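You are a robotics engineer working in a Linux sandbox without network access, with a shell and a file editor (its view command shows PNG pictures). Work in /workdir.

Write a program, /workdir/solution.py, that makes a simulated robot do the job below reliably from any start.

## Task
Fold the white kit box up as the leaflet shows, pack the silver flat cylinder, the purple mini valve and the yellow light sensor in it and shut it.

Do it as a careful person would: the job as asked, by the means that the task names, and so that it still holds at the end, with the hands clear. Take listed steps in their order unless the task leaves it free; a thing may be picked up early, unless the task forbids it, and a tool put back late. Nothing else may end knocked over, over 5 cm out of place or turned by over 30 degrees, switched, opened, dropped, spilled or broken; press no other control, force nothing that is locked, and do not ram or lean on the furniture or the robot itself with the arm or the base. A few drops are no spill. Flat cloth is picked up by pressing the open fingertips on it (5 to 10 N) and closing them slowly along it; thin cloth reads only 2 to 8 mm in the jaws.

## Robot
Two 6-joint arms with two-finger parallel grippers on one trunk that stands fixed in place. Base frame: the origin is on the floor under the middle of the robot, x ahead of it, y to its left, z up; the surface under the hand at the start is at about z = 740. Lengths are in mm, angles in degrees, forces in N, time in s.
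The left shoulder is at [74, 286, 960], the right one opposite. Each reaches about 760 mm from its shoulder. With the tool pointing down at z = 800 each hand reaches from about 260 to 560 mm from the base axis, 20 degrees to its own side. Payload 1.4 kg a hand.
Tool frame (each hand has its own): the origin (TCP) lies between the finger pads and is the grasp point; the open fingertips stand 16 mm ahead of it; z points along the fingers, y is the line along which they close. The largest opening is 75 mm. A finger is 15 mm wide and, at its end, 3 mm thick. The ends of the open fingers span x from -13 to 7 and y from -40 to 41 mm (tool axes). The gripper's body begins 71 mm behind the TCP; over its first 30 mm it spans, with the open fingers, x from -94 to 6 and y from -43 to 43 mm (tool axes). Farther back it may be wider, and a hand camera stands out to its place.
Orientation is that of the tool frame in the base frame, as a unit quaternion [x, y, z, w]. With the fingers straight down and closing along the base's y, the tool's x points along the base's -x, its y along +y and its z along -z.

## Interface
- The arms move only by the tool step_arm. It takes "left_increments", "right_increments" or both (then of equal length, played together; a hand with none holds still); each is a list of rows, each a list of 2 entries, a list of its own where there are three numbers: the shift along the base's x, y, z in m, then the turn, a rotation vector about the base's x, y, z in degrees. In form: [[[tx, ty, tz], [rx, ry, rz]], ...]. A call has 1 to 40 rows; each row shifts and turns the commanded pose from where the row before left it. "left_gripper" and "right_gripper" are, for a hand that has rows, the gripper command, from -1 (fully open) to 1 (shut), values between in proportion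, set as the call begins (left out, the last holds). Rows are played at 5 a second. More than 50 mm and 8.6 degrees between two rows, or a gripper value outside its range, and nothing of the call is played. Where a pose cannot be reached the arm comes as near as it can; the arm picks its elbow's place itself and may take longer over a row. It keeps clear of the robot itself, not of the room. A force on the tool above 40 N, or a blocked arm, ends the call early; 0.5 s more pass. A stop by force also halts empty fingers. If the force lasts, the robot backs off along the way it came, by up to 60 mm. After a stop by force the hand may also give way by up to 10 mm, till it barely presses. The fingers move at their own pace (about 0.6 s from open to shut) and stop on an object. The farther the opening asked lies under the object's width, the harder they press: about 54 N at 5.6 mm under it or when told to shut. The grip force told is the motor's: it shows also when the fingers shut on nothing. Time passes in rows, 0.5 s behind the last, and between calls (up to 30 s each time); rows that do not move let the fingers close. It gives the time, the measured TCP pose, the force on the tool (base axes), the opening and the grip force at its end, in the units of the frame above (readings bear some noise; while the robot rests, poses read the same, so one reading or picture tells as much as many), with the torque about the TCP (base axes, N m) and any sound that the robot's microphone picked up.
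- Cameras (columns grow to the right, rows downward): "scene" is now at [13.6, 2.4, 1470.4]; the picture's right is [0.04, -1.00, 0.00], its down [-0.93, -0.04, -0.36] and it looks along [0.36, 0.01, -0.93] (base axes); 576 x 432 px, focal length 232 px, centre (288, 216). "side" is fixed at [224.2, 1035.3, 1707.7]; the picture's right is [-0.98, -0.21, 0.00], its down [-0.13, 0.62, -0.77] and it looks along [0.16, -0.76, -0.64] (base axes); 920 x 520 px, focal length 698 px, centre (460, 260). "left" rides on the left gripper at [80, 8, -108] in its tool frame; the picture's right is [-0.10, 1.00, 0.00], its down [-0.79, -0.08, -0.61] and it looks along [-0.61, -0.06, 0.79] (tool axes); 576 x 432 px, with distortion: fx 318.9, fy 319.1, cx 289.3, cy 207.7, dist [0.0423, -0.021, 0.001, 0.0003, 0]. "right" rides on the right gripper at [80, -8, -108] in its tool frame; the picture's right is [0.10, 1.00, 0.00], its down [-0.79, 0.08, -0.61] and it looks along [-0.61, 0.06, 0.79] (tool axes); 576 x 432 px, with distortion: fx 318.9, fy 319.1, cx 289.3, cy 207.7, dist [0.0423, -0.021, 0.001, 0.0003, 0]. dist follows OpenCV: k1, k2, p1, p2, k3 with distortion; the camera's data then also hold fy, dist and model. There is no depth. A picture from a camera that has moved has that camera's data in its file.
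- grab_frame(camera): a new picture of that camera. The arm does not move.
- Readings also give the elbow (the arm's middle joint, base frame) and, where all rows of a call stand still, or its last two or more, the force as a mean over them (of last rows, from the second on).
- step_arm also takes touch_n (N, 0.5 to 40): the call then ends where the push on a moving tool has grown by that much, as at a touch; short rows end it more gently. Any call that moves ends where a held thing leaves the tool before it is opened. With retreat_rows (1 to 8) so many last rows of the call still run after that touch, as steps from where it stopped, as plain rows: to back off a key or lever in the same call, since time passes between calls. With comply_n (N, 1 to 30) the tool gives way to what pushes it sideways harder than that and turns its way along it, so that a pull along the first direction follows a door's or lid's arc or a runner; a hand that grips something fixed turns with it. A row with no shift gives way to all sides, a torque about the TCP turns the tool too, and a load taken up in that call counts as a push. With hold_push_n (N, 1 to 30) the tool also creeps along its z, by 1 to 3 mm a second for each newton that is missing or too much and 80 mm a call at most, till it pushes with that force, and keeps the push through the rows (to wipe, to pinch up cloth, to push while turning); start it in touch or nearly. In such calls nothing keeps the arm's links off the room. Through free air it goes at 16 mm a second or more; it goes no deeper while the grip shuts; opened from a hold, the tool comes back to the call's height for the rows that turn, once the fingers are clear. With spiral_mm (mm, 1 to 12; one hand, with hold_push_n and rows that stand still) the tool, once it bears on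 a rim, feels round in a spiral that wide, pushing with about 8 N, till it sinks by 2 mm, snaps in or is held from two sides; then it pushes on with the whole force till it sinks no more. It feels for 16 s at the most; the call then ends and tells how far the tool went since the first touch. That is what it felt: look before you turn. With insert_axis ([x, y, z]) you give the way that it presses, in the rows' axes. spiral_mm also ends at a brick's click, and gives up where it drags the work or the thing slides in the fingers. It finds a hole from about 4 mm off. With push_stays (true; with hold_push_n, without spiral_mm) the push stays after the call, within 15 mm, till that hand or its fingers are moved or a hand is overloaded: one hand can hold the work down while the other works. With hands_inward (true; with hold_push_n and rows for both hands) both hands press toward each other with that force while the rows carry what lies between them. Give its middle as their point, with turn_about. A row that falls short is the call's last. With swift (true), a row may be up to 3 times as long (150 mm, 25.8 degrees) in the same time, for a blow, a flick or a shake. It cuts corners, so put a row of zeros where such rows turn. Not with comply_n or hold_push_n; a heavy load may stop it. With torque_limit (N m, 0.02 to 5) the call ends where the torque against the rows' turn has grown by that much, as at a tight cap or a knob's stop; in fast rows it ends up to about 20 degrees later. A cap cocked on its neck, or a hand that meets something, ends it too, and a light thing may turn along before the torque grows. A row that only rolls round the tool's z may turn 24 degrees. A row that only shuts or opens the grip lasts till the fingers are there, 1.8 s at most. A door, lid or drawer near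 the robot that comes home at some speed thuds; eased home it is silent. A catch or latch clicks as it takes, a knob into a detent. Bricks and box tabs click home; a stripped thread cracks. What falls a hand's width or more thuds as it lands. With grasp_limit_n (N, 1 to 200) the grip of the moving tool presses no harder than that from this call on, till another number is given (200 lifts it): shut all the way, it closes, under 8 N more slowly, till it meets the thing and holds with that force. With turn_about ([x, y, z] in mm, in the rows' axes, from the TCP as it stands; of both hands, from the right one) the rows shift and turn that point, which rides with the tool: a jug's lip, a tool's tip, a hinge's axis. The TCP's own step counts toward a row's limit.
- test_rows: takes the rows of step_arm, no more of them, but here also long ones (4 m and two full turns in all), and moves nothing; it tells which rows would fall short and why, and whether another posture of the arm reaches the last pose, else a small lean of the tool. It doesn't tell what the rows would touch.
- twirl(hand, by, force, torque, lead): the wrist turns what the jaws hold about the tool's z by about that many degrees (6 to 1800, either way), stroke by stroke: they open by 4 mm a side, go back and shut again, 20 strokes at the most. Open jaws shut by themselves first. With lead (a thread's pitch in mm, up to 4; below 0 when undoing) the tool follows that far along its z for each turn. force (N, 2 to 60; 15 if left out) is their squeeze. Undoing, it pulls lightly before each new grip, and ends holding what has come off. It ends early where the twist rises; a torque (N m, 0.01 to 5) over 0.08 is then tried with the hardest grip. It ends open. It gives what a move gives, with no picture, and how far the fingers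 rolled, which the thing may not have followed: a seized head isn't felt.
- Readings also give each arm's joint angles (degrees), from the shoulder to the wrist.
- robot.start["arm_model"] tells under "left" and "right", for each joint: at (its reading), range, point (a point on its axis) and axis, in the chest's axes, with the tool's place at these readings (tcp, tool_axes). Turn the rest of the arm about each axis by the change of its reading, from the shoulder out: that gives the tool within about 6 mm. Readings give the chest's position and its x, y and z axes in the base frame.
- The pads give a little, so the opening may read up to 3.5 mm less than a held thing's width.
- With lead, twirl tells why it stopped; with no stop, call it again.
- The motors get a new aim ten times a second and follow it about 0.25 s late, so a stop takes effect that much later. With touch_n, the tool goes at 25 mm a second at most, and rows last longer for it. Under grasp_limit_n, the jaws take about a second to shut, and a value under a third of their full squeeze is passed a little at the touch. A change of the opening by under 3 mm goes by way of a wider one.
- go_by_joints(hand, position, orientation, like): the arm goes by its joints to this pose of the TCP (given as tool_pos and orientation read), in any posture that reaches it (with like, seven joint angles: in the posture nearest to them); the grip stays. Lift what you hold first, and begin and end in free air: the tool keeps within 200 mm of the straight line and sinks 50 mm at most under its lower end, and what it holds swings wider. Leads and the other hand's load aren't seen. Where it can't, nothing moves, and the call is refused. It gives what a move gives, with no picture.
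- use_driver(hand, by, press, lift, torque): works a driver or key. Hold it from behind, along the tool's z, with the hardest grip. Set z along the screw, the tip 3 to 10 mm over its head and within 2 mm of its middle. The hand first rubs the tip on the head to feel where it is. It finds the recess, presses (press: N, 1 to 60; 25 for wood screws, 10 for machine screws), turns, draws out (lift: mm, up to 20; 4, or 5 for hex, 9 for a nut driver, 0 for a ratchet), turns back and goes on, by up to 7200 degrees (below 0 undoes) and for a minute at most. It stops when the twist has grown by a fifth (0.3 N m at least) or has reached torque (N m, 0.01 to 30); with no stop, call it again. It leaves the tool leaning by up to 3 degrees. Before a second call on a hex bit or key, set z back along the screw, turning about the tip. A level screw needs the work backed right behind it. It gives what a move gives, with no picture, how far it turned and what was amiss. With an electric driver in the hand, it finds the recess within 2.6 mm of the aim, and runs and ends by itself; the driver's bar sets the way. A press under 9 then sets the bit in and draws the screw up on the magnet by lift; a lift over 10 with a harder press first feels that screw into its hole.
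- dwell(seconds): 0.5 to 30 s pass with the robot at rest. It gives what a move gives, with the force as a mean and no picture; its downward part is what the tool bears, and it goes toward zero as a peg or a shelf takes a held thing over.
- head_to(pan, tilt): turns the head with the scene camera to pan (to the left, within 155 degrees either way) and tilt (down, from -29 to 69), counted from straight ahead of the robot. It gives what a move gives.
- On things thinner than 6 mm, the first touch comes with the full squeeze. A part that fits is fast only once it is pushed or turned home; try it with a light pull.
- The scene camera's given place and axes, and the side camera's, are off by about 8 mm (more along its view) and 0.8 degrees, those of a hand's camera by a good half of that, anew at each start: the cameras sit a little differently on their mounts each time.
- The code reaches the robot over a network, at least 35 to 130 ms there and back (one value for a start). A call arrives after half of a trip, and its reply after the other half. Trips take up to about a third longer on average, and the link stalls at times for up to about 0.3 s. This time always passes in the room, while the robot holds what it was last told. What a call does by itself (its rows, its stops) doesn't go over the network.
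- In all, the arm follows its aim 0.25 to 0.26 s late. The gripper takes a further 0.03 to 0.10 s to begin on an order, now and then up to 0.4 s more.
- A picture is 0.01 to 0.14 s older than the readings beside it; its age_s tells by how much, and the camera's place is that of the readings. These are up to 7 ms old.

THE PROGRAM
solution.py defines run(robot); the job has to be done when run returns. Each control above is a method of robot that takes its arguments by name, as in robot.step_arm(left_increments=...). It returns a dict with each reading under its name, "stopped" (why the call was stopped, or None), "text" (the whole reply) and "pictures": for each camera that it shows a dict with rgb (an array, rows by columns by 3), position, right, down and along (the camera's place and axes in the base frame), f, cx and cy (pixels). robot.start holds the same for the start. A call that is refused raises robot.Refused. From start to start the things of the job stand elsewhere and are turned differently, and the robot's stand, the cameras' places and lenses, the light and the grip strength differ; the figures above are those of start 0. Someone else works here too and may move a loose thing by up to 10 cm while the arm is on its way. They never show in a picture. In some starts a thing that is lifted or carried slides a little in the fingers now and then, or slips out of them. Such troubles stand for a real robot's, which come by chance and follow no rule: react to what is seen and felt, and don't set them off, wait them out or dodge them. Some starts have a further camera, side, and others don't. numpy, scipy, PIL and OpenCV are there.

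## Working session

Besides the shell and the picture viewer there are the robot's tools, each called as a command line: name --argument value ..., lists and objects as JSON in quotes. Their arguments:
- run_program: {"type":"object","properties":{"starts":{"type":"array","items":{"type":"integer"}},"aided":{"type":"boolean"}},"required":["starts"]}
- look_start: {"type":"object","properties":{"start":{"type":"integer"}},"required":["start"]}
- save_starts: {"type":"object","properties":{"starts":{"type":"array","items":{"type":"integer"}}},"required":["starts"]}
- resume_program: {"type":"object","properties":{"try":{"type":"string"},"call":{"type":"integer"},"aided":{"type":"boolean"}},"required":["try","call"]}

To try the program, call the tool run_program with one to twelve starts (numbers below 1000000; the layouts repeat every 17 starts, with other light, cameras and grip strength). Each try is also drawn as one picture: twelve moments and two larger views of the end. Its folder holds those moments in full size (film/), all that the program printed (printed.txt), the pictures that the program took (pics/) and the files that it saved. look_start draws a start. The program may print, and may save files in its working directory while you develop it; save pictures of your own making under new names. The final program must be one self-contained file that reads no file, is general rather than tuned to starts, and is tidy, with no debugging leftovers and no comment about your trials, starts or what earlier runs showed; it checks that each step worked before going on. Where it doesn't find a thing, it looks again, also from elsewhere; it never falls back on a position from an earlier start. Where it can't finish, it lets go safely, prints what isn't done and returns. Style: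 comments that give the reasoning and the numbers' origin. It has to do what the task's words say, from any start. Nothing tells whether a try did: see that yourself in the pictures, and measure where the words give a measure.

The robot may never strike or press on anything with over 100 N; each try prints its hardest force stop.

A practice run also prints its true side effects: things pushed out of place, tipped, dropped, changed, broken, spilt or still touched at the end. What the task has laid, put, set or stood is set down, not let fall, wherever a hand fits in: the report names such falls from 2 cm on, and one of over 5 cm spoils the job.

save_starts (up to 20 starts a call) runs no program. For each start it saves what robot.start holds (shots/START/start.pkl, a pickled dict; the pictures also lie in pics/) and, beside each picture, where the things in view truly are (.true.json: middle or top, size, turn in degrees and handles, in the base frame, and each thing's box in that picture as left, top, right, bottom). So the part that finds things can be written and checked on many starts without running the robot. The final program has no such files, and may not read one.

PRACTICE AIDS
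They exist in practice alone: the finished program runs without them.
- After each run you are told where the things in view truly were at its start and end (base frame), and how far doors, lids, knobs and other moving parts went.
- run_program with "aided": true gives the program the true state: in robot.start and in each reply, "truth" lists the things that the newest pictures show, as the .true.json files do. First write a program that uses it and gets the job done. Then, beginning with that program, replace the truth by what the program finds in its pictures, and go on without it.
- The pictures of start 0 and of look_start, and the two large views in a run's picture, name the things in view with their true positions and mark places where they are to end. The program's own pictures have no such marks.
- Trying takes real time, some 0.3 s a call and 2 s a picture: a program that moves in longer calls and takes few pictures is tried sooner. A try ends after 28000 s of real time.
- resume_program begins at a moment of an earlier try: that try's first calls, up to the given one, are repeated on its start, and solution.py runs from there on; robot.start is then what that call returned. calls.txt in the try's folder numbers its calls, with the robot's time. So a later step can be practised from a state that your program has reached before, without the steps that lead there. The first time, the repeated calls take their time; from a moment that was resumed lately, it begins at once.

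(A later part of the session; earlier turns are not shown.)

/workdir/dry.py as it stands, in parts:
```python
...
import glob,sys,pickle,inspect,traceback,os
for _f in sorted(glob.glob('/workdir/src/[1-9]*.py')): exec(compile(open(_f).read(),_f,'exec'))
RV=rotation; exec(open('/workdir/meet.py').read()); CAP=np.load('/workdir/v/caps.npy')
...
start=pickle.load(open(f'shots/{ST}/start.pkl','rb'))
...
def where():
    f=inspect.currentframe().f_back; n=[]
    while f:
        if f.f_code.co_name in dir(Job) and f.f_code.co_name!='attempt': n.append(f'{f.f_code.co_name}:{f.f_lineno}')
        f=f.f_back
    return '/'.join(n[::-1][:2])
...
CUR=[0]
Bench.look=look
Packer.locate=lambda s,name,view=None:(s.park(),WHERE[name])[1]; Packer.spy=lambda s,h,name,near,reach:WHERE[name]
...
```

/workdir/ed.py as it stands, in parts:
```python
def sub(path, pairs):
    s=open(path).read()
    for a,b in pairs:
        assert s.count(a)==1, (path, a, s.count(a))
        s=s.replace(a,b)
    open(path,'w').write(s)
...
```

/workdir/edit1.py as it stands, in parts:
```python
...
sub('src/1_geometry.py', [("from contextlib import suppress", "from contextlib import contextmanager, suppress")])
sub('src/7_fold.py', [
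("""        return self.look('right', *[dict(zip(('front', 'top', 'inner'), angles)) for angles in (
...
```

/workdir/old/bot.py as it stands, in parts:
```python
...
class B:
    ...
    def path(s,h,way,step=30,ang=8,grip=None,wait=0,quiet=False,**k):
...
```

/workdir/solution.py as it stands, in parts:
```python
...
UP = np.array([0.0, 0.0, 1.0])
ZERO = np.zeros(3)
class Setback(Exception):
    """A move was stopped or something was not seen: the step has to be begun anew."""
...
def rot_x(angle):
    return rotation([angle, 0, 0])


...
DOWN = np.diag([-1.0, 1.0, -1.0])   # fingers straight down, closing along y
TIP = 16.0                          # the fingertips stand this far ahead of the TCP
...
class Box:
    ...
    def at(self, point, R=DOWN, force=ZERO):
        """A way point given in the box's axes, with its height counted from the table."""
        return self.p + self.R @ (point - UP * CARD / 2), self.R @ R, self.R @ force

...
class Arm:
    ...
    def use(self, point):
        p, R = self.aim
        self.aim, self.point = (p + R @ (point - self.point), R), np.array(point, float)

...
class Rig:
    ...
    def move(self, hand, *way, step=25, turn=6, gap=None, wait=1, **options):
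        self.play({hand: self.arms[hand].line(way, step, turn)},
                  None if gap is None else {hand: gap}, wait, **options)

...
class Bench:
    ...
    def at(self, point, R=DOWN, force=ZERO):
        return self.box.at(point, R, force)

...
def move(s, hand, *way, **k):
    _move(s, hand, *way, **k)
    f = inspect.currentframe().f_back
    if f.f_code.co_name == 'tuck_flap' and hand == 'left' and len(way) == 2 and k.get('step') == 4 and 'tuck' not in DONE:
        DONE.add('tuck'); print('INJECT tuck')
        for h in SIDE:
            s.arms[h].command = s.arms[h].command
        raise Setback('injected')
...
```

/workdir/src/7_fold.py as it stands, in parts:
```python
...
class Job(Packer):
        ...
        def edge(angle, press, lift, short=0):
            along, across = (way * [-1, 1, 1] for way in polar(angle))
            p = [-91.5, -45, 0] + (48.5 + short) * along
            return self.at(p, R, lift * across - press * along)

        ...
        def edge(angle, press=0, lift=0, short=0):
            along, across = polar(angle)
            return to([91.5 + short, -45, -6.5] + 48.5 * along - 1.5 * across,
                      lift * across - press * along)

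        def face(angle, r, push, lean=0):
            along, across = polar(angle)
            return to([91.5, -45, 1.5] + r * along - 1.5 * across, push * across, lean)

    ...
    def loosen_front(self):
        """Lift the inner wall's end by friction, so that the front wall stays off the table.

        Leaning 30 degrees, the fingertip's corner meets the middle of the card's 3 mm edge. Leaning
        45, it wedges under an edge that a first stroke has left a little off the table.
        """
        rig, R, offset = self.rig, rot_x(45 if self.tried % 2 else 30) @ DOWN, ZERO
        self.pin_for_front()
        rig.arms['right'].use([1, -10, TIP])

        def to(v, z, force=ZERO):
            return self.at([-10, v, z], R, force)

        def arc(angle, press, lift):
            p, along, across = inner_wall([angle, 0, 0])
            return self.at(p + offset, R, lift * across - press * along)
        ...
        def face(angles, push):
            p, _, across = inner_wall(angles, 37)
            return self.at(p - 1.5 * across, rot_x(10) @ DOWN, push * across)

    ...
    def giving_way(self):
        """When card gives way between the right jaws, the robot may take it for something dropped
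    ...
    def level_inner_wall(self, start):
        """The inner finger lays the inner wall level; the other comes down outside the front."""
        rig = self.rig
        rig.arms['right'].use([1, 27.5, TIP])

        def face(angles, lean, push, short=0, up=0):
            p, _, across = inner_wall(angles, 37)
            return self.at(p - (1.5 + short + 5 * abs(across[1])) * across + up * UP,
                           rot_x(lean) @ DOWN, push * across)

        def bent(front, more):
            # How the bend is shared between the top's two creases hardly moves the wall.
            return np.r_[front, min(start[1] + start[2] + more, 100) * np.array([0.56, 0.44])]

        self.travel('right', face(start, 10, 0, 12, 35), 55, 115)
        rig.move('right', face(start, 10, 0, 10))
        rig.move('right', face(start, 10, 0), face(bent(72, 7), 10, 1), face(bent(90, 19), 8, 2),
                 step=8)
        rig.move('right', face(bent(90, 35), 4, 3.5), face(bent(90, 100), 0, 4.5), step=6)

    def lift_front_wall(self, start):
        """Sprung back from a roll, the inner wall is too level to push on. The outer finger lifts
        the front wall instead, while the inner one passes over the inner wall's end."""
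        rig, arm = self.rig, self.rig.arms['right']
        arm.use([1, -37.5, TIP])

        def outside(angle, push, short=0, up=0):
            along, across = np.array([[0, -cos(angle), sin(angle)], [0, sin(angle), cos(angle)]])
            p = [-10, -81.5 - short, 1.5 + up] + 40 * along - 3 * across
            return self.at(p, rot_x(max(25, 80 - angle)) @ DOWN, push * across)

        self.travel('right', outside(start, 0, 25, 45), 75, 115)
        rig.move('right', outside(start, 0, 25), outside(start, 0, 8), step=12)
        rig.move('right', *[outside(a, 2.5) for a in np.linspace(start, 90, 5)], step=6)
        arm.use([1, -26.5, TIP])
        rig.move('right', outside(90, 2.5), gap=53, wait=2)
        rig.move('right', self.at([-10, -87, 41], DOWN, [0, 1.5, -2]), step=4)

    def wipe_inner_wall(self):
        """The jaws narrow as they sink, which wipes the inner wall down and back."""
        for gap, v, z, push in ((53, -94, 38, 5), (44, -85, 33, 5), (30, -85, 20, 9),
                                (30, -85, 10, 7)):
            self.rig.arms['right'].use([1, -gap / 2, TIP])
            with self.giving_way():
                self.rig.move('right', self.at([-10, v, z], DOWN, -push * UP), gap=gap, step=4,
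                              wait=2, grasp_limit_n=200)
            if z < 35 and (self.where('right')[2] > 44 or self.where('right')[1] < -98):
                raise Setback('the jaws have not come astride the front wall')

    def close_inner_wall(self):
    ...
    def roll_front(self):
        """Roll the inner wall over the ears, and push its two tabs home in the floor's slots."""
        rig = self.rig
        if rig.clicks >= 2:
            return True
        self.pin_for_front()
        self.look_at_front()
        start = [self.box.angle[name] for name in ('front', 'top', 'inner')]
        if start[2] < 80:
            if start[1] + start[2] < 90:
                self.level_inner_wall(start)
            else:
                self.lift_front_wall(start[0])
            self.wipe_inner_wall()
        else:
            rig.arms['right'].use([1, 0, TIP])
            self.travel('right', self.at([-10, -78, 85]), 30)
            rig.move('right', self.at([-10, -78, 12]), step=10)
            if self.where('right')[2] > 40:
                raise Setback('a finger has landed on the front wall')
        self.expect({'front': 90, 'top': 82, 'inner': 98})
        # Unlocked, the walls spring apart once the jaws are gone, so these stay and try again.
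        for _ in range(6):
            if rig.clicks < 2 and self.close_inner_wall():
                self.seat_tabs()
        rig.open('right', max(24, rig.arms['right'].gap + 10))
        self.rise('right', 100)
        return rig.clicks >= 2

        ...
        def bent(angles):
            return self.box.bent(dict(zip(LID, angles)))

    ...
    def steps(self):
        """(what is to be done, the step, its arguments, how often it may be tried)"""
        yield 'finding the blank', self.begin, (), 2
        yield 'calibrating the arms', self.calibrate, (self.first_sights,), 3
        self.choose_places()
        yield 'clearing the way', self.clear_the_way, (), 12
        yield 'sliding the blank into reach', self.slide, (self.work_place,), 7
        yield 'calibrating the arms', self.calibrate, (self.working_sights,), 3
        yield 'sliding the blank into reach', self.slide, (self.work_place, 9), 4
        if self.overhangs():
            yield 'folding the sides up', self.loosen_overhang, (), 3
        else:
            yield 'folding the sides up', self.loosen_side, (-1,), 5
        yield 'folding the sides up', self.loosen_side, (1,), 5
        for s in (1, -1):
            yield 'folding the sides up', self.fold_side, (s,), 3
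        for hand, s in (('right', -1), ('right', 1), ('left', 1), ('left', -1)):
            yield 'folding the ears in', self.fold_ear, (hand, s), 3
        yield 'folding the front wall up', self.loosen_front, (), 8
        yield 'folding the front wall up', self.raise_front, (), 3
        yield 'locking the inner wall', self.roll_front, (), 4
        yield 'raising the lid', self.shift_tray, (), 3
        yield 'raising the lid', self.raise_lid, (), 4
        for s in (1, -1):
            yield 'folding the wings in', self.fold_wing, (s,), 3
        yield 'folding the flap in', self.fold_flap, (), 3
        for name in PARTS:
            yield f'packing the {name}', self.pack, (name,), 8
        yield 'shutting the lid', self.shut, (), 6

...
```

```bash
cd /workdir && export OMP_NUM_THREADS=1 && cat > /tmp/e74.py <<'EOF'
import sys; sys.path.insert(0,'/workdir')
from ed import *
sub('src/7_fold.py', [
('''        Leaning 30 degrees, the fingertip's corner meets the middle of the card's 3 mm edge. Leaning
        45, it wedges under an edge that a first stroke has left a little off the table.
        """
        rig, R, offset = self.rig, rot_x(45 if self.tried % 2 else 30) @ DOWN, ZERO
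''','''        A steep fingertip rides over the card's 3 mm edge, so this one leans by 45 degrees, and by
        more where the edge keeps slipping off.
        """
        rig, R, offset = self.rig, rot_x((45, 45, 51)[self.tried % 3]) @ DOWN, ZERO
'''),
('''        rig.move('right', face(bent(90, 35), 4, 3.5), face(bent(90, 100), 0, 4.5), step=6)

''','''        rig.move('right', face(bent(90, 35), 4, 3.5), face(bent(90, 100), 0, 4.5), step=6)
        self.wipe_inner_wall(53, -94, 38, 5)

'''),
('''        """Sprung back from a roll, the inner wall is too level to push on. The outer finger lifts
        the front wall instead, while the inner one passes over the inner wall's end."""
''','''        """Sprung back from a roll, the inner wall is almost too level to push on. The outer finger
        lifts the front wall instead, while the inner one passes over the inner wall's end."""
'''),
('''        arm.use([1, -26.5, TIP])
        rig.move('right', outside(90, 2.5), gap=53, wait=2)
        rig.move('right', self.at([-10, -87, 41], DOWN, [0, 1.5, -2]), step=4)

    def wipe_inner_wall(self):
        """The jaws narrow as they sink, which wipes the inner wall down and back."""
        for gap, v, z, push in ((53, -94, 38, 5), (44, -85, 33, 5), (30, -85, 20, 9),
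                                (30, -85, 10, 7)):
            self.rig.arms['right'].use([1, -gap / 2, TIP])
            with self.giving_way():
                self.rig.move('right', self.at([-10, v, z], DOWN, -push * UP), gap=gap, step=4,
                              wait=2, grasp_limit_n=200)
            if z < 35 and (self.where('right')[2] > 44 or self.where('right')[1] < -98):
                raise Setback('the jaws have not come astride the front wall')
''','''        # At this opening the inner finger comes down 12 mm short of the inner wall's end.
        arm.use([1, -22, TIP])
        rig.move('right', outside(90, 2.5), gap=44, wait=2)
        with self.giving_way():
            rig.move('right', self.at([-10, -85, 38], DOWN, [0, 2, -3]), step=4, turn=4)

    def wipe_inner_wall(self, gap, v, z, push):
        """The jaws narrow as they sink, which wipes the inner wall down and back."""
        self.rig.arms['right'].use([1, -gap / 2, TIP])
        with self.giving_way():
            self.rig.move('right', self.at([-10, v, z], DOWN, -push * UP), gap=gap, step=4, wait=2,
                          grasp_limit_n=200)
        if z < 35 and (self.where('right')[2] > 44 or self.where('right')[1] < -98):
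            raise Setback('the jaws have not come astride the front wall')
'''),
('''            if start[1] + start[2] < 90:
                self.level_inner_wall(start)
            else:
                self.lift_front_wall(start[0])
            self.wipe_inner_wall()
''','''            # The top's two creases rest at 43 degrees in all when only raised, and at 90 once rolled.
            if start[1] + start[2] > 62 and self.tried % 3:
                self.lift_front_wall(start[0])
            else:
                self.level_inner_wall(start)
            for stage in ((44, -85, 33, 5), (30, -85, 20, 9), (30, -85, 10, 7)):
                self.wipe_inner_wall(*stage)
'''.replace("# The top's two creases rest at 43 degrees in all when only raised, and at 90 once rolled.", "# The top's two creases rest at 43 degrees in all when just raised, and at 90 after a\n            # roll. Then either way may work, so every third try takes the other.")),
("self.loosen_front, (), 8", "self.loosen_front, (), 9"),
("self.roll_front, (), 4", "self.roll_front, (), 6"),
])
EOF
python3 /tmp/e74.py && awk 'length>100' src/*.py; ./build && grep -c 'INJECT\|hooks\|truth' solution.py; 
sed 's/^Bench.look=look/Bench.look=look\n_rf=Job.roll_front\ndef roll_front(s):\n    s.tried=1; s.look_at_front=lambda:s.expect(dict(front=52,top=56,inner=37)); return _rf(s)\nJob.roll_front=roll_front\n_lf=Job.loosen_front\ndef loosen_front(s):\n    s.tried=2; return _lf(s)\nJob.loosen_front=loosen_front/' dry.py > dry_b.py
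(timeout 60 python3 dry.py 0 > /tmp/d0.txt 2>&1 &) ; timeout 60 python3 dry_b.py 4 > /tmp/d4.txt 2>&1; sleep 2; grep -E 'SETBACK|_front\(\)|never|time|Error' /tmp/d0.txt /tmp/d4.txt | cut -c1-260; md5sum solution.py
```

```text
0
/tmp/d0.txt:loosen_front()             joint 30 table 10
/tmp/d0.txt:raise_front()              joint 34 table 21
/tmp/d0.txt:roll_front()               joint 34 r:inner(roll_front:397/level_inner_wall:313) r:front(roll_front:409/close_inner_wall:360) r:top(roll_front:409/close_inner_wall:360)
/tmp/d0.txt:time 1112 calls 343
/tmp/d4.txt:loosen_front()             joint 30 table 8
/tmp/d4.txt:raise_front()              joint 34 table 21
/tmp/d4.txt:roll_front()               joint 34 r:inner(roll_front:104/roll_front:395) r:front(roll_front:104/roll_front:409) r:top(roll_front:104/roll_front:409)
/tmp/d4.txt:time 1148 calls 355
7b7cf7eb51a05aa1ff01628edc3fb648  solution.py
```

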